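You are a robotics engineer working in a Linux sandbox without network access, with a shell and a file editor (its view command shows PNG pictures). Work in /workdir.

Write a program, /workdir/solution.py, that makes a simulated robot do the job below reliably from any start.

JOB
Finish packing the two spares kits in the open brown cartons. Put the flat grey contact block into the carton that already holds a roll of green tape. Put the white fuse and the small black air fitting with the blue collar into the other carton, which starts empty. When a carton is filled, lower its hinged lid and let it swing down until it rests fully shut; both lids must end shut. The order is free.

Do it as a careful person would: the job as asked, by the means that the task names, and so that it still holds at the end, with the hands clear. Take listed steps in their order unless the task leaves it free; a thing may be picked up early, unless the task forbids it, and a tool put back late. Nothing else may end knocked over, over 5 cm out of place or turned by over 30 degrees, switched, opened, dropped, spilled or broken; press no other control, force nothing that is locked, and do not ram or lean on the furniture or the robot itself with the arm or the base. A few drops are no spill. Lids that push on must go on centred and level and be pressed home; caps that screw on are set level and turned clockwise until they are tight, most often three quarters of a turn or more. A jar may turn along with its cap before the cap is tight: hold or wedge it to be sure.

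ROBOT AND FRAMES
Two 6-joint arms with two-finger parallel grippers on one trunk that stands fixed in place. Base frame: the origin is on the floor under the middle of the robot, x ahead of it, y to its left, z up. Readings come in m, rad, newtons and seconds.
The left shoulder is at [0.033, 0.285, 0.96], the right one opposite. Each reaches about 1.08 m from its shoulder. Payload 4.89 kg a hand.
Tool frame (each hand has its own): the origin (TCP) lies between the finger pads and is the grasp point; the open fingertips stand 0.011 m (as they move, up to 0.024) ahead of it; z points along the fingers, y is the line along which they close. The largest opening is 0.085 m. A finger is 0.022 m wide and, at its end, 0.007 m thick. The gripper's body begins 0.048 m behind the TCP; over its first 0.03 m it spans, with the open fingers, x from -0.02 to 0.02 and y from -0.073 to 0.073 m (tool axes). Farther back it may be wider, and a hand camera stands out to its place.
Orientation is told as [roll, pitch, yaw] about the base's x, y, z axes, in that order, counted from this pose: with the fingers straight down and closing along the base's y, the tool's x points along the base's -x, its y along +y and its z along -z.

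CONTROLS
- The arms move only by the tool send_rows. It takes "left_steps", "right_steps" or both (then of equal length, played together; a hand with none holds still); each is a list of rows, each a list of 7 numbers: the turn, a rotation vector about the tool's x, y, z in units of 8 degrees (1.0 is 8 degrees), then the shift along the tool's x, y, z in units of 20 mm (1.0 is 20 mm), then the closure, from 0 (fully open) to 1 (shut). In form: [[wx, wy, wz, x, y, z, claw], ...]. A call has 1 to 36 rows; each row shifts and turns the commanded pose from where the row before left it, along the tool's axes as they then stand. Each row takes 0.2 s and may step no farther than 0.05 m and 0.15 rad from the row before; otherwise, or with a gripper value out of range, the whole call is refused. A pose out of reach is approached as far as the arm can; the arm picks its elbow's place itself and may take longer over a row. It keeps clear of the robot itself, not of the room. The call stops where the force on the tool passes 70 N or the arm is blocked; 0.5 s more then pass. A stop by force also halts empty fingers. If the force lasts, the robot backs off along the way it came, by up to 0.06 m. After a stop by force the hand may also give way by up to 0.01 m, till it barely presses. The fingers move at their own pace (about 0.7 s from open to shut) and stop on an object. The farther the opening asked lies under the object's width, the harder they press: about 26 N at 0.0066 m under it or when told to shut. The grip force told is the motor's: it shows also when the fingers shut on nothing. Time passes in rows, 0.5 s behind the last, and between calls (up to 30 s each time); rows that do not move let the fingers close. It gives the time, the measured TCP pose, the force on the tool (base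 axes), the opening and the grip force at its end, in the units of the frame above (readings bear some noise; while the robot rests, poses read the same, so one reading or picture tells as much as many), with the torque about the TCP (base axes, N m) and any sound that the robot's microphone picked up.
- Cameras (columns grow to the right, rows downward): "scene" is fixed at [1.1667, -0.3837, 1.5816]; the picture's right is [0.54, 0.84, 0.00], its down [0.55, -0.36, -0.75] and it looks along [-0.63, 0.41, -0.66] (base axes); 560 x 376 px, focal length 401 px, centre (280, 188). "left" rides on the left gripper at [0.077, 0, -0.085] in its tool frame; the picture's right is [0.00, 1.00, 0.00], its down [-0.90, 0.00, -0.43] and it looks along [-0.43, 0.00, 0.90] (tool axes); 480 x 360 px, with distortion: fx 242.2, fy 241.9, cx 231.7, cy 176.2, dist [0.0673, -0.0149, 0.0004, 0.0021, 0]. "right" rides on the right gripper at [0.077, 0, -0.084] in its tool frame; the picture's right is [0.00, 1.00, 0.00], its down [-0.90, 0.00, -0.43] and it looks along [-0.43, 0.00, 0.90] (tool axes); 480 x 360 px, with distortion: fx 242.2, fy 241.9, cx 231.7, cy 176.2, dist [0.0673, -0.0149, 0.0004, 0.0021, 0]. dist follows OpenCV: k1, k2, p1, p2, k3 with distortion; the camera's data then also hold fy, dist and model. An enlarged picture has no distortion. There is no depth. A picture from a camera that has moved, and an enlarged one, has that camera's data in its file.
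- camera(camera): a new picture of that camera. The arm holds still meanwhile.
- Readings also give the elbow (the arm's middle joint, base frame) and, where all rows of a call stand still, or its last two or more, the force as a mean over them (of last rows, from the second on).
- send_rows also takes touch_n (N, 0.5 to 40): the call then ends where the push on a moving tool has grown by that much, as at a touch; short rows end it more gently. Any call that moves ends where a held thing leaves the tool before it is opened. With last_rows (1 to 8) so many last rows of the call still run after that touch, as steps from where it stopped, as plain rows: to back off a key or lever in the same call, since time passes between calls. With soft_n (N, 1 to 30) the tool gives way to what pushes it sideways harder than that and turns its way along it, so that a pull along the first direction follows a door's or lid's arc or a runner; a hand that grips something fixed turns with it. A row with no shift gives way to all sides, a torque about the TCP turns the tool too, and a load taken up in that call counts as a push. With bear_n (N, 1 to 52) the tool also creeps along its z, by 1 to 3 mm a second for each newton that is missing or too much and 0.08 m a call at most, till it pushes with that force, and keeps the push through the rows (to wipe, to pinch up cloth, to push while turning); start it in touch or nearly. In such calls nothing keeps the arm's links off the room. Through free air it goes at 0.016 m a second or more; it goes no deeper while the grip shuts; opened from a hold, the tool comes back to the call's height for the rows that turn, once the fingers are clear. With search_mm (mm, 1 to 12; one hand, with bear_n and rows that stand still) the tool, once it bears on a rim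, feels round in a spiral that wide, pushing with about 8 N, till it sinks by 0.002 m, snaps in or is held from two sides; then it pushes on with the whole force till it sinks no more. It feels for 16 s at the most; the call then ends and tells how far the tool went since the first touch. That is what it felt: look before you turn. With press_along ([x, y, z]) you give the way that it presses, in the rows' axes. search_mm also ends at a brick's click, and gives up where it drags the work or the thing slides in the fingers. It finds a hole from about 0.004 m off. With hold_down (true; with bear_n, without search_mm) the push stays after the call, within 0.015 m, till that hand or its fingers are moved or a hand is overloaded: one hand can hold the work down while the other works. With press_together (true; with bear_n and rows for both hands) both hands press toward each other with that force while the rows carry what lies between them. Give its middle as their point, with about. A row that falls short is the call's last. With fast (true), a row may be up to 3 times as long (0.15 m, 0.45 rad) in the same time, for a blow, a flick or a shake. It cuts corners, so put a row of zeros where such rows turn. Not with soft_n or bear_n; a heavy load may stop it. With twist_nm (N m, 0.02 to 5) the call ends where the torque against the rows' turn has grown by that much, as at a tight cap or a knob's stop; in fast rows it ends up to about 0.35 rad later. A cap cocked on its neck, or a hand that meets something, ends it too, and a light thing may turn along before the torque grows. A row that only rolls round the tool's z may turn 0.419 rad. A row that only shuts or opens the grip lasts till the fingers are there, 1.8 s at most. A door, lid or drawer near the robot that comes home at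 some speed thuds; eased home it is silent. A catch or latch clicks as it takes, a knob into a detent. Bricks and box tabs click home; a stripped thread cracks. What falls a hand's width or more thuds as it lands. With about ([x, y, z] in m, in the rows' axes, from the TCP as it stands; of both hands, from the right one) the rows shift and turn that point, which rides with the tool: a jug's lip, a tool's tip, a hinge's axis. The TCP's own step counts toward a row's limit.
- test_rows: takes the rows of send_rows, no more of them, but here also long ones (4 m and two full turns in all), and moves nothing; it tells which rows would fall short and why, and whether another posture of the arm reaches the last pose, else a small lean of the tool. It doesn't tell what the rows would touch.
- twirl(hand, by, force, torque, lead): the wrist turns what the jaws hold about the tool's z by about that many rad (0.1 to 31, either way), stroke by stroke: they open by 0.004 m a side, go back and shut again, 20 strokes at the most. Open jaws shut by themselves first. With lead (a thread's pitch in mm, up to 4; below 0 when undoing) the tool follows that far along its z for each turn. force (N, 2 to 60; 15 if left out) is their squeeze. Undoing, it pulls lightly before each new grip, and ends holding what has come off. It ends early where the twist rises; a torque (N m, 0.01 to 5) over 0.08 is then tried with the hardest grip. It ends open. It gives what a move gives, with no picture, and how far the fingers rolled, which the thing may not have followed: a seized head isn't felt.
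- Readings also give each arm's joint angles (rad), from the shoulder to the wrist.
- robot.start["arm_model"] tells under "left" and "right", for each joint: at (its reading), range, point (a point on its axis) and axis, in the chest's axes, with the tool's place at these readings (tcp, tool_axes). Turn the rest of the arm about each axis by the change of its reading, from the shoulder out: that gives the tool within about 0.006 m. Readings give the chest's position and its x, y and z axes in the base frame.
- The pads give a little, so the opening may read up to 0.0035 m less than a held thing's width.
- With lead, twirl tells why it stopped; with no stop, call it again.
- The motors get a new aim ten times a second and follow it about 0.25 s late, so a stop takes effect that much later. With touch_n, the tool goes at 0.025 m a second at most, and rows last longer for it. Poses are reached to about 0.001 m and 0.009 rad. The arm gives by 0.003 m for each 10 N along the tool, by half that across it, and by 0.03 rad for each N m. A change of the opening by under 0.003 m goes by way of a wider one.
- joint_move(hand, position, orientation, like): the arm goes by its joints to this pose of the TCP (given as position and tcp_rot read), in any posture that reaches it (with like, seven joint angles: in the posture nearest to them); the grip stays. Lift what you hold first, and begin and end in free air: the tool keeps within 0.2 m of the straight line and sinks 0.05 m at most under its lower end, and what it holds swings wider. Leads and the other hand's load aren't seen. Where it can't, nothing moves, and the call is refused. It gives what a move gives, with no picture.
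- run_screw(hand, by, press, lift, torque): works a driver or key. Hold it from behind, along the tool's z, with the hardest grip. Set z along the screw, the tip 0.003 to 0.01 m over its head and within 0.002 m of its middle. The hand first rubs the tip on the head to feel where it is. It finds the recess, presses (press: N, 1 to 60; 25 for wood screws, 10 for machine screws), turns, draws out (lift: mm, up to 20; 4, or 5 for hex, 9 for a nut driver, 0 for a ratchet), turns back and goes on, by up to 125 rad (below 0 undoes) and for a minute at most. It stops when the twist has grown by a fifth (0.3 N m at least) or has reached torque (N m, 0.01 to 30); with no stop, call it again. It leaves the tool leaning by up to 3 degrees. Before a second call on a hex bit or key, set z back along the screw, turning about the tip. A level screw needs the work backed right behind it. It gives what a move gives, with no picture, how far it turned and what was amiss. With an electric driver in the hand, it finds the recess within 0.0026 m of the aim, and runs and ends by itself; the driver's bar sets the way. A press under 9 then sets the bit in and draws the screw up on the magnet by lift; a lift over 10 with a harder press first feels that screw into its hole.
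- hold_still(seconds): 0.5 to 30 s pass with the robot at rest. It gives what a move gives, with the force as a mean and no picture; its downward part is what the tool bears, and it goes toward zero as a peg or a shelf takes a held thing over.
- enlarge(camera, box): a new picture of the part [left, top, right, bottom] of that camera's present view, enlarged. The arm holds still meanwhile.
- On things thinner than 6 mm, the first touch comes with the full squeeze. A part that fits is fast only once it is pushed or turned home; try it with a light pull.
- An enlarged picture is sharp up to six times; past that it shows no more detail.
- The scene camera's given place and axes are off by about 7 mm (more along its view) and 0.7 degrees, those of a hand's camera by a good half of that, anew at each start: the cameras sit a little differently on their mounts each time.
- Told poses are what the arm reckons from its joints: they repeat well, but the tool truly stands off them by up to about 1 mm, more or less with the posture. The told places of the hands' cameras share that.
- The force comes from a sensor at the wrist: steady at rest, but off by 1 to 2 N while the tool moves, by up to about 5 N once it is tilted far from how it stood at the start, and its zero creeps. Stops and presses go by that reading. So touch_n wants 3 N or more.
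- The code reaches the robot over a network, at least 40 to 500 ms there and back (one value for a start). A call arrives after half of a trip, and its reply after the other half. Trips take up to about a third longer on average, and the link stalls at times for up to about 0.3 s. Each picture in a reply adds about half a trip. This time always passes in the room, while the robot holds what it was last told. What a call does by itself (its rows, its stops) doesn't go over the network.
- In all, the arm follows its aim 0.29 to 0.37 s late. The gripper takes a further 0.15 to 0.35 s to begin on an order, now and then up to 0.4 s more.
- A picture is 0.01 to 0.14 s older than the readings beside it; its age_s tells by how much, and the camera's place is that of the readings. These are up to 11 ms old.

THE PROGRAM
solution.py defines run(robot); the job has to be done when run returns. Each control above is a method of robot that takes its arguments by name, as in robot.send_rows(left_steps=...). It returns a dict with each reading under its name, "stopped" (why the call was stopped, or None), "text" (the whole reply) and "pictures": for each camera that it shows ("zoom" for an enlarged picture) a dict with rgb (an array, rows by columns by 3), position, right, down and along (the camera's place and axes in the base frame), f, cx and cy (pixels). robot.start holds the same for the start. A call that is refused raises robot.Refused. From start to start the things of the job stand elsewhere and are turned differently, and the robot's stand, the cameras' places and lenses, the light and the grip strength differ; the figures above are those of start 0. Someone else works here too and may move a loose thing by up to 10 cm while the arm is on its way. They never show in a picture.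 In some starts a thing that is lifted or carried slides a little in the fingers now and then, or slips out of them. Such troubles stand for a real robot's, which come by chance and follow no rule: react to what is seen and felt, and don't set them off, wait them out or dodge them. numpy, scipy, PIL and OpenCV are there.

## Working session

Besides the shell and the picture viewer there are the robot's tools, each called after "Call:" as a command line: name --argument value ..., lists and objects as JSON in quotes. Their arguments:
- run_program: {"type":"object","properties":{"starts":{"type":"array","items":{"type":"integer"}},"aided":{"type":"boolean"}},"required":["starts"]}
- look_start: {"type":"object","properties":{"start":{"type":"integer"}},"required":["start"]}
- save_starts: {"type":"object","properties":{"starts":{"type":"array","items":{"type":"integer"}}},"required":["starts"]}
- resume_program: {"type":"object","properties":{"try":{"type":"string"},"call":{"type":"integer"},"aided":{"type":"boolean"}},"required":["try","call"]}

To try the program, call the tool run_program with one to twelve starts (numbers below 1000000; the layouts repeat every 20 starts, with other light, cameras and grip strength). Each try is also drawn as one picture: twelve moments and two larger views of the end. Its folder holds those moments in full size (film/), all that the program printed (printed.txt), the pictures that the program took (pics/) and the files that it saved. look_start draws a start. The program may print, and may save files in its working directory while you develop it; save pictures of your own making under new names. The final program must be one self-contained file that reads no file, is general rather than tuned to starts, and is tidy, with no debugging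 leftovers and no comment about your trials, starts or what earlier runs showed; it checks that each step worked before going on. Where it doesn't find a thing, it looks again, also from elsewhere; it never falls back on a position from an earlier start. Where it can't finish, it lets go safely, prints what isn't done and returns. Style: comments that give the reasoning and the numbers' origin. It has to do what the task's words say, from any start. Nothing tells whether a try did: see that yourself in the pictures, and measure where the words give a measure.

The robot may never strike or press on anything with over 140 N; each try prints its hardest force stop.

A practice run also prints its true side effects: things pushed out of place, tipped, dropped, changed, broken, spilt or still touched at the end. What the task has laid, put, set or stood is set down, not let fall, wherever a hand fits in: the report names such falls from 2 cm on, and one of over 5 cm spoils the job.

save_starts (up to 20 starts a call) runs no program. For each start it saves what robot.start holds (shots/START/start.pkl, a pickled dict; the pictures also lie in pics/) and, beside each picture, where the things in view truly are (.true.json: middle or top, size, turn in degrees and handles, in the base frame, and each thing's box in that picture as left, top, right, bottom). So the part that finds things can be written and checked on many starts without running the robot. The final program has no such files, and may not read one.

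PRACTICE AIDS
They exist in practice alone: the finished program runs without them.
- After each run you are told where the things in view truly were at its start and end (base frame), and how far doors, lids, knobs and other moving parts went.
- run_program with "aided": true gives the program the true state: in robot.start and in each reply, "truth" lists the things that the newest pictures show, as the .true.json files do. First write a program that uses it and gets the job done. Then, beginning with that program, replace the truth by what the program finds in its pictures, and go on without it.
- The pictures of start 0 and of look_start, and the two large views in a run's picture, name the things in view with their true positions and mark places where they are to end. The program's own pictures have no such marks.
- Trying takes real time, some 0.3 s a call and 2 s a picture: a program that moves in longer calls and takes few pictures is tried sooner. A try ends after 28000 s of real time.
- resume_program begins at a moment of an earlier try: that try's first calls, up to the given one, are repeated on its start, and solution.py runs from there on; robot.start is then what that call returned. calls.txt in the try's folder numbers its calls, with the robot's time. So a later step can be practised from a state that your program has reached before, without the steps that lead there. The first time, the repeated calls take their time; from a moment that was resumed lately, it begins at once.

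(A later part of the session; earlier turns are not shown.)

View /workdir/dev/m_scene_0.png

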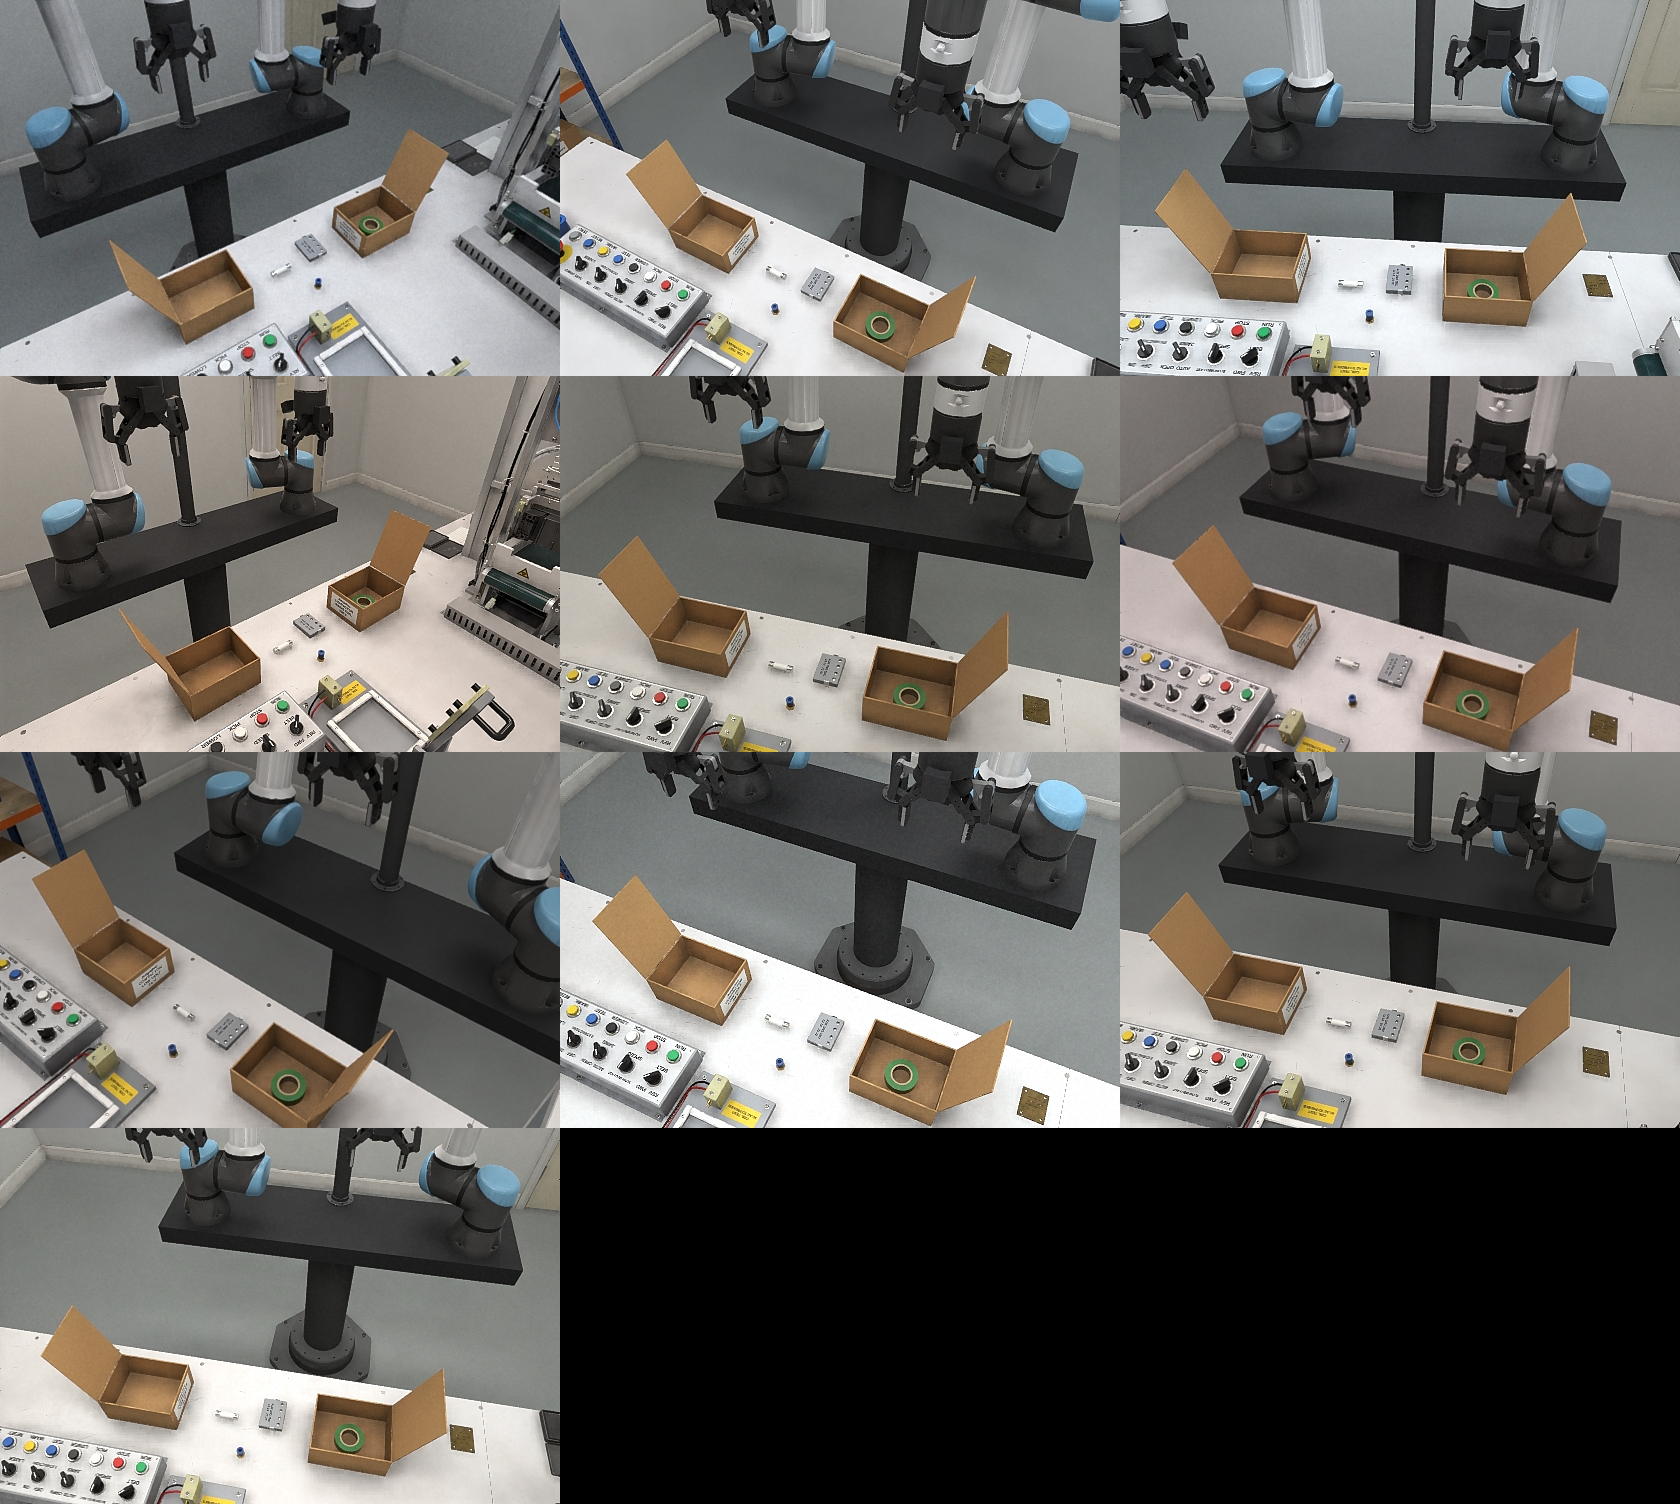

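View /workdir/dev/m_left_0.png

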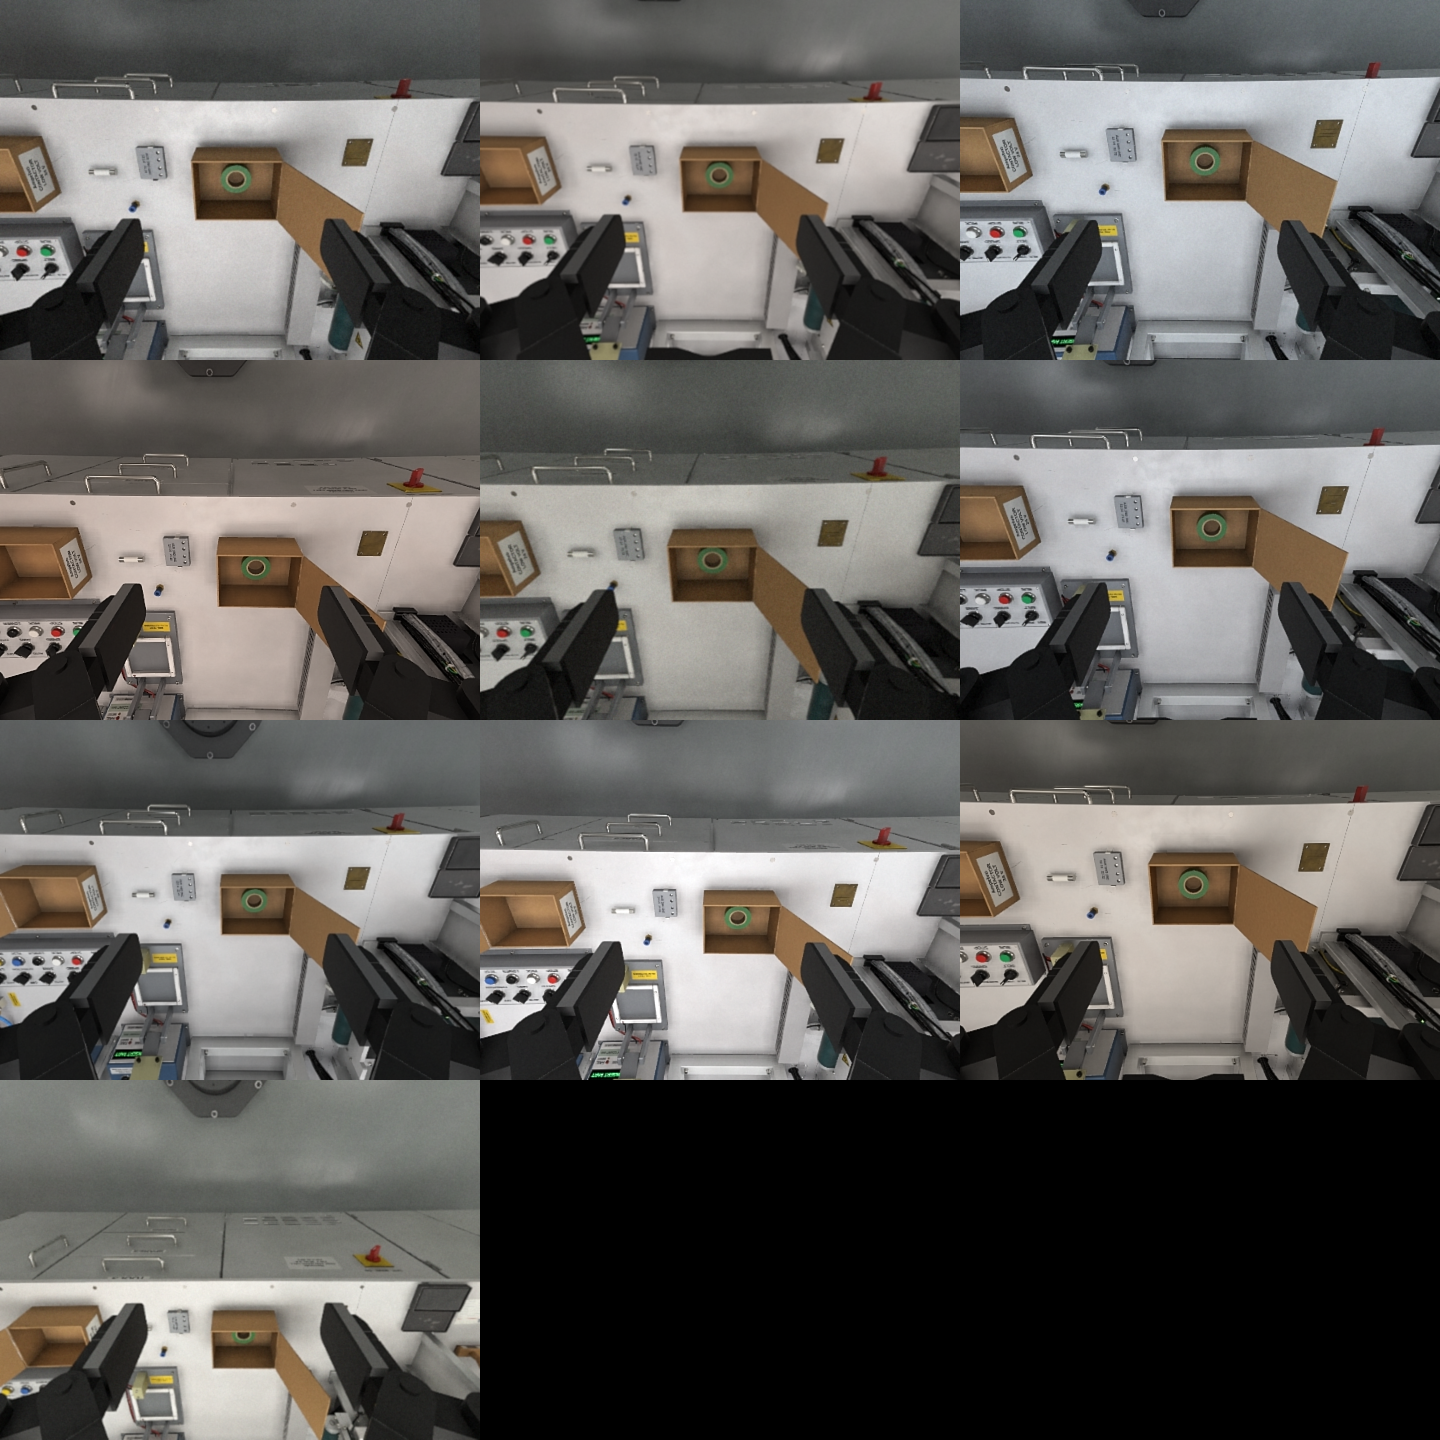

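```bash
cd /workdir; cat > dev/lib0.py <<'EOF'
import numpy as np, pickle, time
from scipy.spatial.transform import Rotation as Rot
DOWN=np.diag([-1.,1.,-1.])
def ori(roll=0,pitch=0,yaw=0): return Rot.from_euler('xyz',[roll,pitch,yaw]).as_matrix()@DOWN
class Arm:
    def __init__(s,robot,name):
        s.r=robot;s.n=name;s.claw=0.;s.take(robot.start)
    def take(s,rep):
        s.last=rep;s.p=np.array(rep[s.n+'_position']);s.R=ori(*rep[s.n+'_tcp_rot'])
    def rows(s,way,step=0.04,turn=0.13):
        p,R=s.p,s.R;out=[]
        for q,Q in way:
            q=np.array(q,float)
            rv=Rot.from_matrix(R.T@Q).as_rotvec()
            n=max(1,int(np.ceil(max(np.linalg.norm(q-p)/step,np.linalg.norm(rv)/turn))))
            d=(q-p)/n
            for i in range(n):
                out.append([*(rv/n/np.radians(8)),*(R.T@d/0.02),s.claw])
                R=R@Rot.from_rotvec(rv/n).as_matrix()
            p=q
        return [[float(v) for v in r] for r in out]
    def go(s,way,step=0.04,turn=0.13,**kw):
        rows=s.rows(way,step,turn)
        for i in range(0,len(rows),36):
            rep=s.r.send_rows(**{s.n+'_steps':rows[i:i+36]},**kw);s.take(rep)
            if rep['stopped']:break
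        q,Q=way[-1]
        print(s.n,'t',rep['time'],'err',np.round((s.p-q)*1000,1),np.round(Rot.from_matrix(s.R@Q.T).as_rotvec(),3),'F',rep[s.n+'_force'],'w',rep[s.n+'_gripper_width'],rep[s.n+'_gripper_force'],rep['stopped'],list(rep.get('pictures',{})), rep.get('sound'))
        return rep
    def grip(s,c):
        s.claw=c
        rep=s.r.send_rows(**{s.n+'_steps':[[0,0,0,0,0,0,c]]});s.take(rep)
        print(s.n,'grip',c,rep['time'],rep[s.n+'_gripper_width'],rep[s.n+'_gripper_force'],rep[s.n+'_force'],rep['stopped'])
        return rep
def tr(rep,name):
    t=rep['truth']
    if isinstance(t,dict): t=t.get('things',t)
    for x in t:
        if x['name']==name: return x
EOF
cat dev/lib0.py > solution.py; cat >> solution.py <<'EOF'
def run(robot):
    print(type(robot.start['truth']), str(robot.start['truth'])[:600])
    L=Arm(robot,'left');R=Arm(robot,'right')
    b=np.array(tr(robot.start,'contact block')['centre'])
    c=np.array(tr(robot.start,'mains coil carton')['top'])
    rep=R.go([([0.45,-0.35,1.22],ori())])
    print(rep['text']); print([k for k in rep])
    rep=L.go([(b+[0.0,-0.04,0.35],ori()),(b+[0.0,-0.04,0.17],ori())])
    r=robot.camera(camera='left'); print(r['text'],list(r))
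    r=robot.enlarge(camera='left',box=[120,60,360,240]); print(r['text'],{k:(v if k!='rgb' else v.shape) for k,v in r['pictures']['zoom'].items()})
    r=robot.enlarge(camera='scene',box=[250,200,370,300]); print(r['text'],{k:(v if k!='rgb' else v.shape) for k,v in r['pictures']['zoom'].items()})
    L.grip(1.0)
    # push lid from behind
    L.go([(b+[0,-0.04,0.3],ori()),([c[0],c[1]+0.17,1.10],ori()),([c[0],c[1]+0.17,1.035],ori())])
    for y in [0.14,0.12,0.10,0.08,0.06,0.04,0.02,0.0]:
        rep=L.go([([c[0],c[1]+y,1.025],ori())],step=0.01)
        rep=robot.camera(camera='scene')
        print(y,tr(rep,'mains coil carton lid'),tr(rep,'carton'))
    rep=robot.hold_still(seconds=2);print(rep['text'])
    rep=robot.camera(camera='scene');print(tr(rep,'mains coil carton lid'))
    L.go([([c[0],c[1],1.15],ori())])
EOF
```

```text
(no output)
```

Call:
run_program --starts '[0]' --aided true

```text
start 0: the program ran to its end; ended at 32 s after 26 calls; force stops 0; side effects: none; picture: runs/002_start0/film.png
truly, at the start (base frame, m): contact block middle [0.64, 0.03, 0.808], turned -90.0 degrees; mains coil carton top [0.67, 0.2, 0.803], turned 0.0 degrees; mains coil carton lid middle [0.67, 0.309, 0.955], turned to 110.1 degrees (shut 0.0, open 150.0); fuse middle [0.66, -0.07, 0.807], turned -90.0 degrees; low volt carton top [0.65, -0.25, 0.803], turned -180.0 degrees; air fitting middle [0.74, -0.02, 0.811], turned -90.0 degrees; low volt carton lid middle [0.65, -0.359, 0.955], turned to 110.1 degrees (shut 0.0, open 150.0); carton middle [0.67, 0.2, 0.838], turned 0.0 degrees; insulating tape middle [0.67, 0.2, 0.812], turned -90.0 degrees
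truly, at the end (base frame, m): contact block middle [0.64, 0.03, 0.808], turned -90.0 degrees; mains coil carton top [0.67, 0.2, 0.803], turned 0.0 degrees; mains coil carton lid middle [0.67, 0.232, 0.945], turned to 54.6 degrees (shut 0.0, open 150.0); fuse middle [0.66, -0.07, 0.807], turned -90.0 degrees; low volt carton top [0.65, -0.25, 0.803], turned -180.0 degrees; air fitting middle [0.74, -0.02, 0.811], turned -90.0 degrees; low volt carton lid middle [0.65, -0.359, 0.955], turned to 110.1 degrees (shut 0.0, open 150.0); carton middle [0.67, 0.2, 0.838], turned 0.0 degrees; insulating tape middle [0.67, 0.2, 0.812], turned -90.0 degrees; contactor middle [0.944, 0.492, 1.072], turned -90.0 degrees; lift head middle [0.927, 0.515, 1.189], slid to -0.0 (shut 0.0, open 0.094); motor connector middle [0.901, 0.404, 0.866], turned to 0.0 degrees (shut 0.0, open 70.0); worn jaw pad middle [0.62, 0.44, 0.802], turned -90.0 degrees
truly, parts that move: mains coil carton lid turns from 0 (shut) to 150 (open) degrees: 110.1 at the start, 54.6 to 110.1 on the way, 54.6 at the end; low volt carton lid turns from 0 (shut) to 150 (open) degrees: 110.1 at the start, 110.1 to 110.1 on the way, 110.1 at the end; run button slides from 0 (shut) to 4 (open) mm: -0 at the start, -0 to -0 on the way, -0 at the end; stop button slides from 0 (shut) to 4 (open) mm: -0 at the start, -0 to -0 on the way, -0 at the end; belt direction switch turns from -45 (shut) to 45 (open) degrees: 45 at the start, 45 to 45 on the way, 45 at the end; tools drawer slides from 0 (shut) to 360 (open) mm: 0 at the start, 0 to 0 on the way, 0 at the end; pick button slides from 0 (shut) to 4 (open) mm: -0 at the start, -0 to -0 on the way, -0 at the end; belt speed dial turns from -60 (shut) to 60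 (open) degrees: 0 at the start, 0 to 0 on the way, 0 at the end
0.16, 0.076], 'yaw': 0.0, 'tilt': 0, 'foot_top_z': [0.8, 0.876]}
left t 23.4 err [ 0.3 -0.4 -0.7] [ 0.002 -0.002  0.002] F [0.5, 1.3, -0.1] w 0.0 20.3 None [] None
0.04 {'name': 'mains coil carton lid', 'centre': [0.67, 0.249, 0.954], 'handles': [[0.67, 0.219, 1.029]], 'moves': 'turns', 'axis': [-1.0, 0.0, 0.0], 'pivot': [0.67, 0.28, 0.877], 'now': 68.0, 'shut_open': [0.0, 150.0]} {'name': 'carton', 'centre': [0.67, 0.2, 0.838], 'size': [0.124, 0.16, 0.076], 'yaw': 0.0, 'tilt': 0, 'foot_top_z': [0.8, 0.876]}
left t 25.1 err [-0.3  0.2  0.8] [-0.    -0.003 -0.007] F [0.0, 1.1, -0.2] w 0.0 20.0 None [] None
0.02 {'name': 'mains coil carton lid', 'centre': [0.67, 0.24, 0.95], 'handles': [[0.67, 0.202, 1.02]], 'moves': 'turns', 'axis': [-1.0, 0.0, 0.0], 'pivot': [0.67, 0.28, 0.877], 'now': 61.2, 'shut_open': [0.0, 150.0]} {'name': 'carton', 'centre': [0.67, 0.2, 0.838], 'size': [0.124, 0.16, 0.076], 'yaw': 0.0, 'tilt': 0, 'foot_top_z': [0.8, 0.876]}
left t 27.0 err [ 0.  -0.2  0.1] [ 0.    -0.004  0.002] F [0.2, 2.0, 0.0] w 0.0 20.7 None [] None
0.0 {'name': 'mains coil carton lid', 'centre': [0.67, 0.232, 0.945], 'handles': [[0.67, 0.186, 1.01]], 'moves': 'turns', 'axis': [-1.0, 0.0, 0.0], 'pivot': [0.67, 0.28, 0.877], 'now': 54.6, 'shut_open': [0.0, 150.0]} {'name': 'carton', 'centre': [0.67, 0.2, 0.838], 'size': [0.124, 0.16, 0.076], 'yaw': 0.0, 'tilt': 0, 'foot_top_z': [0.8, 0.876]}
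time: 30.1
left_position: [0.67, 0.1998, 1.0251]
left_tcp_rot: [0.0, -0.004, 0.002]
left_force: [0.6, 1.7, -0.3]
left_mean force: [0.23, 1.83, -0.29]
left_ft_torque: [-0.25, 0.08, -0.01]
left_gripper_width: 0.0
left_gripper_force: 20.5
left_joint angles: [0.138, 0.367, 0.0, 1.436, 1.806, 1.571, 0.141]
left_elbow: [0.21, 0.392, 1.357]
right_position: [0.4499, -0.3501, 1.2197]
right_tcp_rot: [0.0, 0.0, -0.002]
right_force: [0.0, 0.1, 0.0]
right_mean force: [-0.02, 0.23, 0.08]
right_ft_torque: [-0.02, -0.02, 0.01]
right_gripper_width: 0.0851
right_gripper_force: 0.0
right_joint angles: [-0.168, -0.258, 0.0, 1.595, 1.337, 1.571, -0.166]
right_elbow: [-0.0462, -0.395, 1.371]
chest position: [0.0, 0.0001, 0.9599]
chest axes: [[1.0, 0.0, 0.0], [0.0, 1.0, 0.0], [0.0, 0.0, 1.0]]
{'name': 'mains coil carton lid', 'centre': [0.67, 0.232, 0.945], 'handles': [[0.67, 0.186, 1.01]], 'moves': 'turns', 'axis': [-1.0, 0.0, 0.0], 'pivot': [0.67, 0.28, 0.877], 'now': 54.6, 'shut_open': [0.0, 150.0]}
left t 32.2 err [ 0.8  0.6 -0.6] [-0.004  0.009  0.002] F [0.1, 0.8, -0.7] w 0.0 20.0 None [] None
```

```bash
cd /workdir; ls runs/002_start0 runs/002_start0/pics; cut -c1-330 runs/002_start0/printed.txt | grep -v -e '^right_' -e '^left_' -e '^chest' | head -40; cat runs/002_start0/calls.txt | cut -c1-200 | head -30
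```

```text
runs/002_start0:
calls.txt
film
film.png
pics
printed.txt
solution.py

runs/002_start0/pics:
000_left.json
000_left.png
000_right.json
000_right.png
000_scene.json
000_scene.png
003_left.json
003_left.png
005_zoom.json
005_zoom.png
006_zoom.json
006_zoom.png
011_scene.json
011_scene.png
013_scene.json
013_scene.png
015_scene.json
015_scene.png
017_scene.json
017_scene.png
019_scene.json
019_scene.png
021_scene.json
021_scene.png
023_scene.json
023_scene.png
025_scene.json
025_scene.png
027_scene.json
027_scene.png
<class 'list'> [{'name': 'contact block', 'centre': [0.64, 0.03, 0.808], 'size': [0.052, 0.076, 0.016], 'yaw': -90.0, 'tilt': 0, 'foot_top_z': [0.8, 0.816]}, {'name': 'mains coil carton', 'top': [0.67, 0.2, 0.803], 'size': [0.116, 0.152], 'yaw': 0.0}, {'name': 'mains coil carton lid', 'centre': [0.67, 0.309, 0.955], 'handles': [
right t 1.8 err [-0.2  0.  -0.3] [ 0.004 -0.    -0.002] F [0.1, 0.0, 0.3] w 0.0851 0.1 None [] None
time: 1.8
right joints allow a turn about the tool's z of: [3.142, -2.793]
['stopped', 'text', 'time', 'left_position', 'left_tcp_rot', 'left_force', 'left_ft_torque', 'left_gripper_width', 'left_gripper_force', 'left_joint angles', 'left_elbow', 'right_position', 'right_tcp_rot', 'right_force', 'right_ft_torque', 'right_gripper_width', 'right_gripper_force', 'right_joint angles', 'right_elbow', "right
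left t 4.9 err [-0.1  0.  -0.1] [ 0.002 -0.004  0.   ] F [0.5, 1.1, 0.0] w 0.0851 0.0 None [] None
taken ['stopped', 'text', 'taken', 'truth', 'pictures']
2.01 times; it has an f, cx and cy of its own {'position': array([ 0.5626, -0.0109,  1.0626]), 'right': array([3.0e-04, 1.0e+00, 1.6e-03]), 'down': array([ 0.9001, -0.001 ,  0.4356]), 'along': array([ 0.4356,  0.0013, -0.9001]), 'f': 486.9, 'cx': 224.6, 'cy': 230.5, 'age_s': 0.05, 'rgb': (358, 480, 3)}
3.76 times; it has an f, cx and cy of its own {'position': array([ 1.1667, -0.3837,  1.5816]), 'right': array([0.5431, 0.8397, 0.    ]), 'down': array([ 0.5523, -0.3572, -0.7532]), 'along': array([-0.6325,  0.4091, -0.6578]), 'f': 1507.1, 'cx': 167.2, 'cy': -45.1, 'age_s': 0.103, 'rgb': (376, 560, 3)}
left grip 1.0 8.2 0.0 20.7 [-0.1, 1.1, 0.2] None
left t 12.4 err [ 0.9  0.  -0.1] [-0.004  0.     0.   ] F [-0.3, 1.0, 0.3] w 0.0 20.1 None [] None
left t 14.2 err [-0.3 -0.1 -0.5] [0.003 0.007 0.002] F [0.0, 1.7, 0.2] w 0.0 20.5 None [] None
0.14 {'name': 'mains coil carton lid', 'centre': [0.67, 0.303, 0.957], 'handles': [[0.67, 0.325, 1.034]], 'moves': 'turns', 'axis': [-1.0, 0.0, 0.0], 'pivot': [0.67, 0.28, 0.877], 'now': 106.0, 'shut_open': [0.0, 150.0]} {'name': 'carton', 'centre': [0.67, 0.2, 0.838], 'size': [0.124, 0.16, 0.076], 'yaw': 0.0, 'tilt': 0, 'foot_t
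left t 15.9 err [0.2 0.1 1.9] [-0.003 -0.001  0.002] F [-0.5, 1.7, 4.6] w 0.0 20.4 None [] None
0.12 {'name': 'mains coil carton lid', 'centre': [0.67, 0.293, 0.959], 'handles': [[0.67, 0.305, 1.039]], 'moves': 'turns', 'axis': [-1.0, 0.0, 0.0], 'pivot': [0.67, 0.28, 0.877], 'now': 98.8, 'shut_open': [0.0, 150.0]} {'name': 'carton', 'centre': [0.67, 0.2, 0.838], 'size': [0.124, 0.16, 0.076], 'yaw': 0.0, 'tilt': 0, 'foot_to
left t 17.7 err [0.3 0.2 3.8] [-0.    -0.007 -0.005] F [0.0, 2.0, 10.7] w 0.0 20.5 None [] None
0.1 {'name': 'mains coil carton lid', 'centre': [0.67, 0.283, 0.96], 'handles': [[0.67, 0.285, 1.04]], 'moves': 'turns', 'axis': [-1.0, 0.0, 0.0], 'pivot': [0.67, 0.28, 0.877], 'now': 91.8, 'shut_open': [0.0, 150.0]} {'name': 'carton', 'centre': [0.67, 0.2, 0.838], 'size': [0.124, 0.16, 0.076], 'yaw': 0.0, 'tilt': 0, 'foot_top_z
left t 19.6 err [-0.6 -0.4 -5.6] [0.005 0.    0.001] F [-0.5, 1.1, -0.2] w 0.0 20.3 None [] None
0.08 {'name': 'mains coil carton lid', 'centre': [0.67, 0.265, 0.959], 'handles': [[0.67, 0.25, 1.038]], 'moves': 'turns', 'axis': [-1.0, 0.0, 0.0], 'pivot': [0.67, 0.28, 0.877], 'now': 79.3, 'shut_open': [0.0, 150.0]} {'name': 'carton', 'centre': [0.67, 0.2, 0.838], 'size': [0.124, 0.16, 0.076], 'yaw': 0.0, 'tilt': 0, 'foot_top
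left t 21.5 err [-0.1  0.7  0.3] [-0.003  0.007  0.002] F [0.1, 1.0, -1.1] w 0.0 20.2 None [] None
0.06 {'name': 'mains coil carton lid', 'centre': [0.67, 0.26, 0.958], 'handles': [[0.67, 0.242, 1.036]], 'moves': 'turns', 'axis': [-1.0, 0.0, 0.0], 'pivot': [0.67, 0.28, 0.877], 'now': 76.4, 'shut_open': [0.0, 150.0]} {'name': 'carton', 'centre': [0.67, 0.2, 0.838], 'size': [0.124, 0.16, 0.076], 'yaw': 0.0, 'tilt': 0, 'foot_top
left t 23.4 err [ 0.3 -0.4 -0.7] [ 0.002 -0.002  0.002] F [0.5, 1.3, -0.1] w 0.0 20.3 None [] None
0.04 {'name': 'mains coil carton lid', 'centre': [0.67, 0.249, 0.954], 'handles': [[0.67, 0.219, 1.029]], 'moves': 'turns', 'axis': [-1.0, 0.0, 0.0], 'pivot': [0.67, 0.28, 0.877], 'now': 68.0, 'shut_open': [0.0, 150.0]} {'name': 'carton', 'centre': [0.67, 0.2, 0.838], 'size': [0.124, 0.16, 0.076], 'yaw': 0.0, 'tilt': 0, 'foot_to
left t 25.1 err [-0.3  0.2  0.8] [-0.    -0.003 -0.007] F [0.0, 1.1, -0.2] w 0.0 20.0 None [] None
0.02 {'name': 'mains coil carton lid', 'centre': [0.67, 0.24, 0.95], 'handles': [[0.67, 0.202, 1.02]], 'moves': 'turns', 'axis': [-1.0, 0.0, 0.0], 'pivot': [0.67, 0.28, 0.877], 'now': 61.2, 'shut_open': [0.0, 150.0]} {'name': 'carton', 'centre': [0.67, 0.2, 0.838], 'size': [0.124, 0.16, 0.076], 'yaw': 0.0, 'tilt': 0, 'foot_top_z
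left t 27.0 err [ 0.  -0.2  0.1] [ 0.    -0.004  0.002] F [0.2, 2.0, 0.0] w 0.0 20.7 None [] None
0.0 {'name': 'mains coil carton lid', 'centre': [0.67, 0.232, 0.945], 'handles': [[0.67, 0.186, 1.01]], 'moves': 'turns', 'axis': [-1.0, 0.0, 0.0], 'pivot': [0.67, 0.28, 0.877], 'now': 54.6, 'shut_open': [0.0, 150.0]} {'name': 'carton', 'centre': [0.67, 0.2, 0.838], 'size': [0.124, 0.16, 0.076], 'yaw': 0.0, 'tilt': 0, 'foot_top_
time: 30.1
{'name': 'mains coil carton lid', 'centre': [0.67, 0.232, 0.945], 'handles': [[0.67, 0.186, 1.01]], 'moves': 'turns', 'axis': [-1.0, 0.0, 0.0], 'pivot': [0.67, 0.28, 0.877], 'now': 54.6, 'shut_open': [0.0, 150.0]}
left t 32.2 err [ 0.8  0.6 -0.6] [-0.004  0.009  0.002] F [0.1, 0.8, -0.7] w 0.0 20.0 None [] None
1 1.8 s send_rows
2 4.9 s send_rows
3 5.2 s camera
4 5.6 s enlarge
5 6.0 s enlarge
6 8.2 s send_rows
7 12.4 s send_rows
8 14.2 s send_rows
9 14.4 s camera
10 15.9 s send_rows
11 16.1 s camera
12 17.7 s send_rows
13 18.0 s camera
14 19.6 s send_rows
15 19.9 s camera
16 21.5 s send_rows
17 21.7 s camera
18 23.4 s send_rows
19 23.6 s camera
20 25.1 s send_rows
21 25.3 s camera
22 27.0 s send_rows
23 27.2 s camera
24 30.1 s hold_still
25 30.3 s camera
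26 32.2 s send_rows
```

View /workdir/runs/002_start0/film.png

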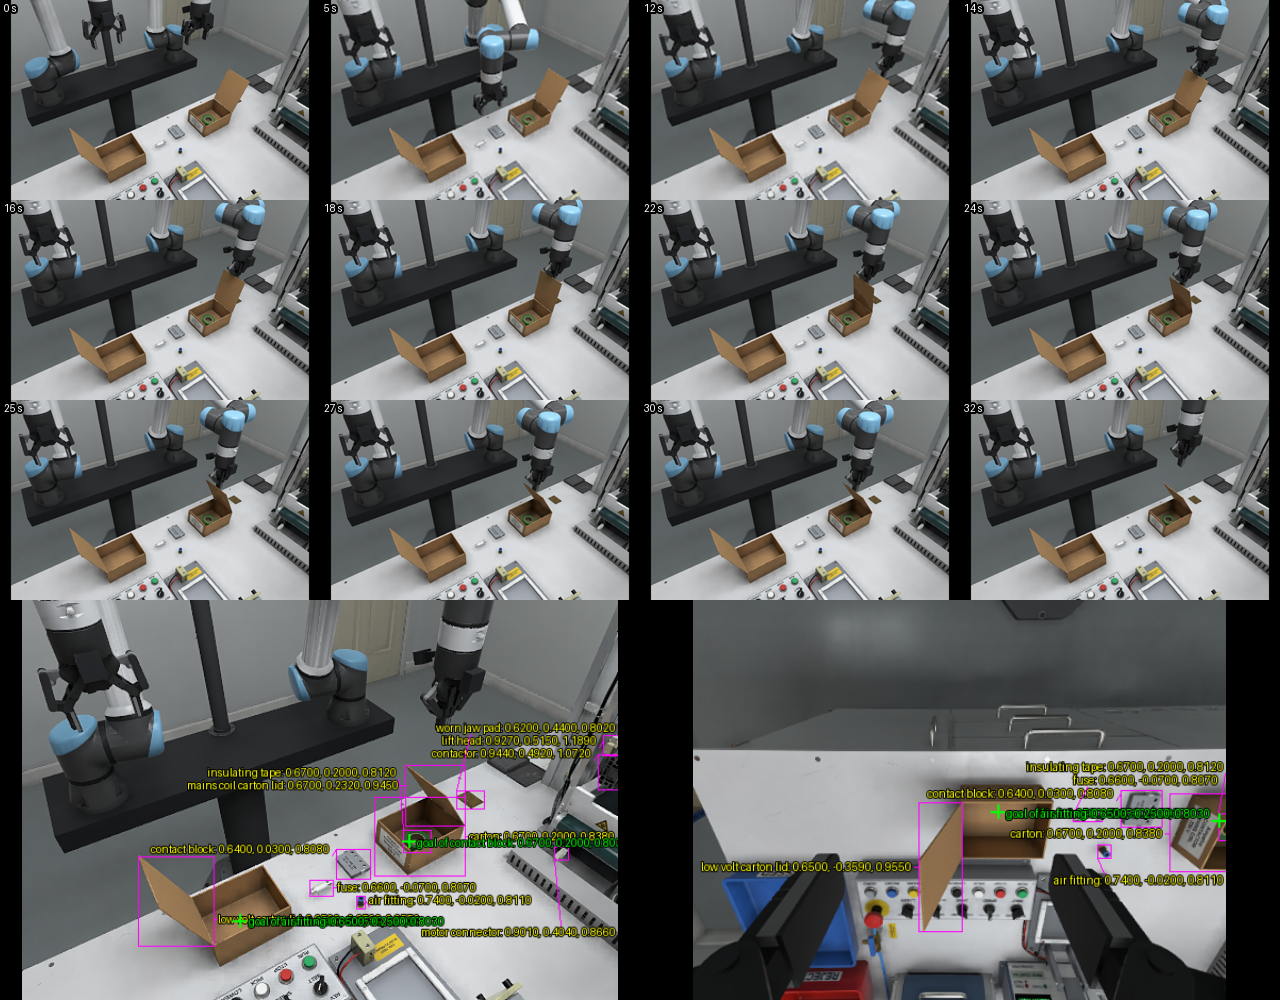

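```bash
cd /workdir; python3 -c "
from PIL import Image
a=[Image.open('runs/002_start0/pics/'+n) for n in ['003_left.png','005_zoom.png','006_zoom.png']]
W=Image.new('RGB',(1520,376));x=0
for i in a: W.paste(i,(x,0));x+=i.width
W.save('dev/v.png')"; grep -n "text\|joints allow" runs/002_start0/printed.txt | cut -c1-900 | head -4
```

```text
20:right joints allow a turn about the tool's z of: [3.142, -2.793]
23:['stopped', 'text', 'time', 'left_position', 'left_tcp_rot', 'left_force', 'left_ft_torque', 'left_gripper_width', 'left_gripper_force', 'left_joint angles', 'left_elbow', 'right_position', 'right_tcp_rot', 'right_force', 'right_ft_torque', 'right_gripper_width', 'right_gripper_force', 'right_joint angles', 'right_elbow', "right joints allow a turn about the tool's z of", 'chest position', 'chest axes', 'truth', 'pictures']
25:taken ['stopped', 'text', 'taken', 'truth', 'pictures']
```

View /workdir/dev/v.png

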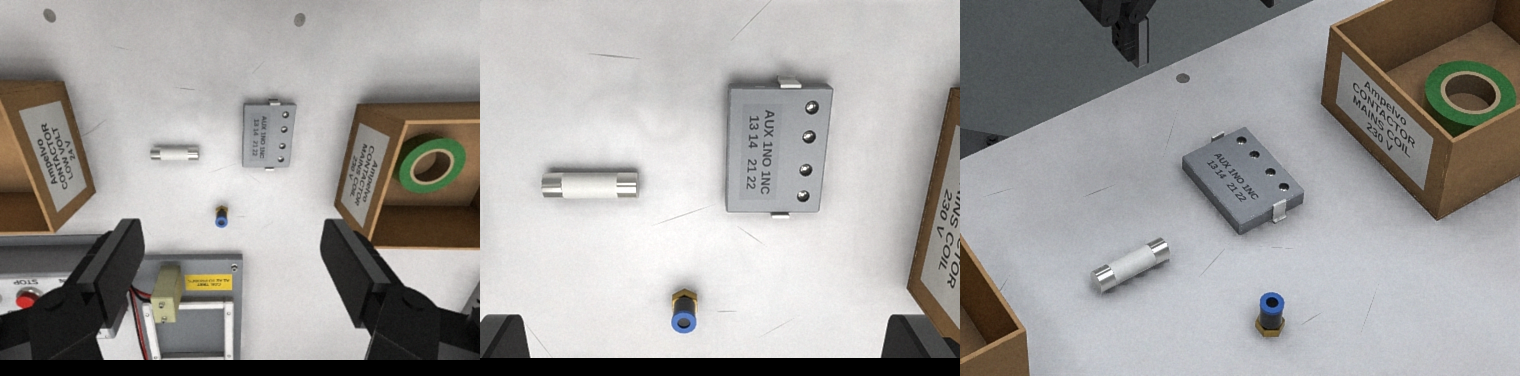

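```bash
cd /workdir; cat dev/lib0.py > solution.py; cat >> solution.py <<'EOF'
def ahead(w): # fingertip ahead of TCP
    return 0.011-0.044+np.sqrt(0.0575**2-(0.037-(0.085-w)/2)**2)
def claw(w): return float(np.clip(1-w/0.085,0,1))
def pp(robot,A,name,yaw,wopen,wthing,dest,dyaw,zdest):
    t=np.array(tr(robot.start,name)['centre'])
    A.claw=claw(wopen)
    A.go([([t[0],t[1],1.10],ori(yaw=yaw)),([t[0],t[1],0.90],ori(yaw=yaw))])
    robot.camera(camera=A.n)
    zg=0.802+ahead(wthing)
    A.go([([t[0],t[1],0.86],ori(yaw=yaw))])
    robot.camera(camera=A.n)
    A.go([([t[0],t[1],zg],ori(yaw=yaw))],step=0.005,touch_n=4)
    A.grip(1.0)
    A.go([([t[0],t[1],0.925],ori(yaw=yaw))],step=0.02)
    A.go([([dest[0],dest[1],0.925],ori(yaw=dyaw))],step=0.025)
    r=robot.camera(camera=A.n);print(tr(r,name))
    A.go([([dest[0],dest[1],zg+zdest-0.8+0.01],ori(yaw=dyaw))],step=0.02)
    rep=A.go([([dest[0],dest[1],zg+zdest-0.8-0.006],ori(yaw=dyaw))],step=0.002,touch_n=3)
    print([l for l in rep['text'].split('\n') if not l.startswith(('left_','right_','chest'))])
    A.grip(claw(wthing+0.012))
    A.go([([dest[0],dest[1],0.95],ori(yaw=dyaw))],step=0.02)
    r=robot.camera(camera=A.n);print(tr(r,name),tr(r,'carton'),tr(r,'insulating tape'))
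def lid(robot,A,name,s):
    piv=np.array(tr(robot.start,name)['pivot'])
    def pose(th,r,w,off=0):
        tilt=np.radians(np.clip(75-th,0,55));th=np.radians(th)
        R=ori(roll=s*tilt)
        tip=piv+r*np.array([0,-s*np.cos(th),np.sin(th)])
        return tip-R[:,2]*ahead(w),R
    A.claw=claw(0.05)
    p,R=pose(110,0.146,0.05)
    A.go([([*A.p[:2],1.10],A.R),([p[0],p[1],1.10],R)])
    robot.camera(camera=A.n)
    A.go([(p,R)],step=0.01)
    A.grip(claw(0.02))
    cur=110
    for th in [70,50,45,40,35,30,25,20,15]:
        A.go([pose(a,0.146,0.02) for a in np.arange(cur-5,th-1,-5)]);cur=th
        r=robot.camera(camera='scene');print(th,tr(r,name)['now'],tr(r,'carton')['centre'])
    rep=A.go([pose(15,0.19,0.02)],step=0.005);print([l for l in rep['text'].split('\n') if not l.startswith(('left_','right_','chest'))])
    r=robot.camera(camera='scene');print(th,tr(r,name)['now'],tr(r,'carton')['centre'])
    A.go([(A.p+[0,0,0.1],A.R),([piv[0]-0.05,piv[1]-s*0.08,1.1],ori())])
    r=robot.camera(camera=A.n);print(tr(r,name))
def run(robot):
    L=Arm(robot,'left');R=Arm(robot,'right')
    c=np.array(tr(robot.start,'mains coil carton')['top'])
    e=np.array(tr(robot.start,'low volt carton')['top'])
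    r=robot.test_rows(left_steps=L.rows([([1.0,-0.1,0.9],ori())],step=0.2));print({k:v for k,v in r.items() if k!='truth'})
    r=robot.test_rows(left_steps=L.rows([([0.7,0.1,0.9],ori())],step=0.2));print({k:v for k,v in r.items() if k!='truth'})
    L.go([(c+[-0.02,0,0.3],ori())]);robot.camera(camera='left')
    R.go([([0.45,-0.4,1.2],ori())])
    pp(robot,L,'contact block',0,0.08,0.052,c,0,0.822)
    lid(robot,L,'mains coil carton lid',1)
    L.go([([0.45,0.4,1.2],ori())])
    R.go([(e+[-0.02,0,0.3],ori())]);robot.camera(camera='right')
    pp(robot,R,'fuse',np.pi/2,0.045,0.014,e+[-0.022,0,0],0,0.803)
    pp(robot,R,'air fitting',0,0.045,0.014,e+[0.028,0,0],0,0.803)
    lid(robot,R,'low volt carton lid',-1)
EOF
```

```text
(no output)
```

Call:
run_program --starts '[0]' --aided true

```text
start 0: the program ran to its end; ended at 137 s after 102 calls; force stops 1, the hardest at 70 N; side effects: carton was pushed out of place; picture: runs/003_start0/film.png
truly, at the start (base frame, m): contact block middle [0.64, 0.03, 0.808], turned -90.0 degrees; mains coil carton top [0.67, 0.2, 0.803], turned 0.0 degrees; mains coil carton lid middle [0.67, 0.309, 0.955], turned to 110.1 degrees (shut 0.0, open 150.0); fuse middle [0.66, -0.07, 0.807], turned -90.0 degrees; low volt carton top [0.65, -0.25, 0.803], turned -180.0 degrees; air fitting middle [0.74, -0.02, 0.811], turned -90.0 degrees; low volt carton lid middle [0.65, -0.359, 0.955], turned to 110.1 degrees (shut 0.0, open 150.0); carton middle [0.67, 0.2, 0.838], turned 0.0 degrees; insulating tape middle [0.67, 0.2, 0.812], turned -90.0 degrees
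truly, at the end (base frame, m): contact block middle [0.695, -0.119, 0.808], turned -96.0 degrees; mains coil carton top [0.672, -0.01, 0.802], turned 1.0 degrees; mains coil carton lid middle [0.669, 0.142, 0.918], turned to 150.0 degrees (shut 0.0, open 150.0); fuse middle [0.661, -0.167, 0.807], turned -96.0 degrees; low volt carton top [0.639, -0.271, 0.803], turned 173.0 degrees; air fitting middle [0.743, -0.021, 0.811], turned -88.0 degrees; low volt carton lid middle [0.622, -0.406, 0.939], turned to 131.9 degrees (shut 0.0, open 150.0); carton middle [0.639, -0.271, 0.838], turned 173.0 degrees; stop button middle [0.82, -0.242, 0.858], slid to -0.0 (shut 0.0, open 0.004); pick button middle [0.82, -0.289, 0.858], slid to -0.0 (shut 0.0, open 0.004); run button middle [0.82, -0.195, 0.858], slid to -0.0 (shut 0.0, open 0.004); test button middle [0.82, -0.383, 0.858], slid to -0.0 (shut 0.0, open 0.004); belt speed dial middle [0.87, -0.263, 0.861], turned to 0.0 degrees (shut -60.0, open 60.0); belt direction switch middle [0.87, -0.202, 0.861], turned to 45.0 degrees (shut -45.0, open 45.0); carton middle [0.672, -0.01, 0.837], turned 1.0 degrees; mark button middle [0.82, -0.43, 0.858], slid to -0.0 (shut 0.0, open 0.004)
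truly, parts that move: mains coil carton lid turns from 0 (shut) to 150 (open) degrees: 110.1 at the start, 110.1 to 150 on the way, 150 at the end; low volt carton lid turns from 0 (shut) to 150 (open) degrees: 110.1 at the start, 110.1 to 131.9 on the way, 131.9 at the end; motor connector turns from 0 (shut) to 70 (open) degrees: 0 at the start, 0 to 0 on the way, 0 at the end; lift head slides from 0 (shut) to 94 (open) mm: -0 at the start, -0 to -0 on the way, -0 at the end; tools drawer slides from 0 (shut) to 360 (open) mm: 0 at the start, 0 to 0 on the way, 0 at the end; run button slides from 0 (shut) to 4 (open) mm: -0 at the start, -0 to -0 on the way, -0 at the end; belt direction switch turns from -45 (shut) to 45 (open) degrees: 45 at the start, 45 to 45 on the way, 45 at the end; stop button slides from 0 (shut) to 4 (open) mm: -0 at the start, -0 to -0 on the way, -0 at the end
 None
right t 107.1 err [-0.2 -0.4  0. ] [ 0.004 -0.002 -0.005] F [-0.4, 0.3, -0.1] w 0.0259 0.0 None [] None
{'name': 'air fitting', 'centre': [0.743, -0.021, 0.811], 'size': [0.018, 0.018, 0.022], 'yaw': -88.0, 'tilt': 0, 'foot_top_z': [0.8, 0.822]} {'name': 'carton', 'centre': [0.639, -0.271, 0.838], 'size': [0.124, 0.16, 0.076], 'yaw': 173.0, 'tilt': 0, 'foot_top_z': [0.8, 0.876]} None
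right t 110.0 err [0.1 0.4 0.6] [-0.     0.002  0.003] F [-0.3, 0.0, 0.7] w 0.05 0.1 None [] None
right t 112.7 err [ 0.3  0.5 -0.4] [-0.005 -0.004 -0.005] F [0.1, 0.2, 0.3] w 0.05 0.0 None [] None
right grip 0.7647058823529411 114.4 0.0199 0.1 [-0.1, 0.1, 0.3] None
right t 116.9 err [-0.3 -0.8  0.6] [0.001 0.001 0.002] F [-0.4, -0.1, 0.2] w 0.0199 0.0 None [] None
70 131.9 [0.639, -0.271, 0.838]
right t 119.0 err [ 0.4  0.1 -0.1] [ 0.    -0.004  0.002] F [0.8, -0.1, 0.1] w 0.0199 0.1 None [] None
50 131.9 [0.639, -0.271, 0.838]
right t 120.7 err [-0.3  0.3  0.6] [-0.001  0.002  0.002] F [1.1, -0.6, -0.3] w 0.0199 0.1 None [] None
45 131.9 [0.639, -0.271, 0.838]
right t 122.1 err [-0.4  0.3 -0.5] [ 0.004 -0.002  0.   ] F [0.7, -0.1, -0.4] w 0.0199 0.0 None [] None
40 131.9 [0.639, -0.271, 0.838]
right t 123.6 err [ 0.3 -0.3 -0.3] [-0.004  0.004  0.   ] F [0.9, -0.5, -0.1] w 0.0199 0.1 None [] None
35 131.9 [0.639, -0.271, 0.838]
right t 125.2 err [-0.2 -0.2  0.4] [0.001 0.    0.   ] F [1.3, -0.3, -0.2] w 0.0199 0.0 None [] None
30 131.9 [0.639, -0.271, 0.838]
right t 126.8 err [ 0.1  0.5 -0. ] [-0.  0.  0.] F [1.5, -0.3, -0.5] w 0.0199 0.0 None [] None
25 131.9 [0.639, -0.271, 0.838]
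right t 128.2 err [-0.1 -0.3  0.1] [-0.     0.002  0.   ] F [1.3, -0.5, -0.4] w 0.0199 0.0 None [] None
20 131.9 [0.639, -0.271, 0.838]
right t 129.8 err [0.2 0.1 0.2] [-0.     0.    -0.002] F [0.8, -0.4, -0.4] w 0.0199 0.0 None [] None
15 131.9 [0.639, -0.271, 0.838]
right t 132.9 err [ 0.3  0.1 -0.1] [-0.     0.    -0.002] F [1.3, -0.4, -0.5] w 0.0199 0.0 None [] None
['time: 132.9', "right joints allow a turn about the tool's z of: [2.269, -3.84]", 'hardest press of base, trunk or arm so far: 68 N', 'stops so far: 1, the hardest at 70 N']
15 131.9 [0.672, -0.01, 0.837]
right t 136.4 err [-0.2  0.5 -0.4] [ 0.002 -0.004  0.002] F [0.1, -0.2, 0.7] w 0.0199 0.0 None [] None
{'name': 'low volt carton lid', 'centre': [0.622, -0.406, 0.939], 'handles': [[0.615, -0.458, 0.999]], 'moves': 'turns', 'axis': [0.99, -0.13, 0.0], 'pivot': [0.629, -0.35, 0.877], 'now': 131.9, 'shut_open': [0.0, 150.0]}
```

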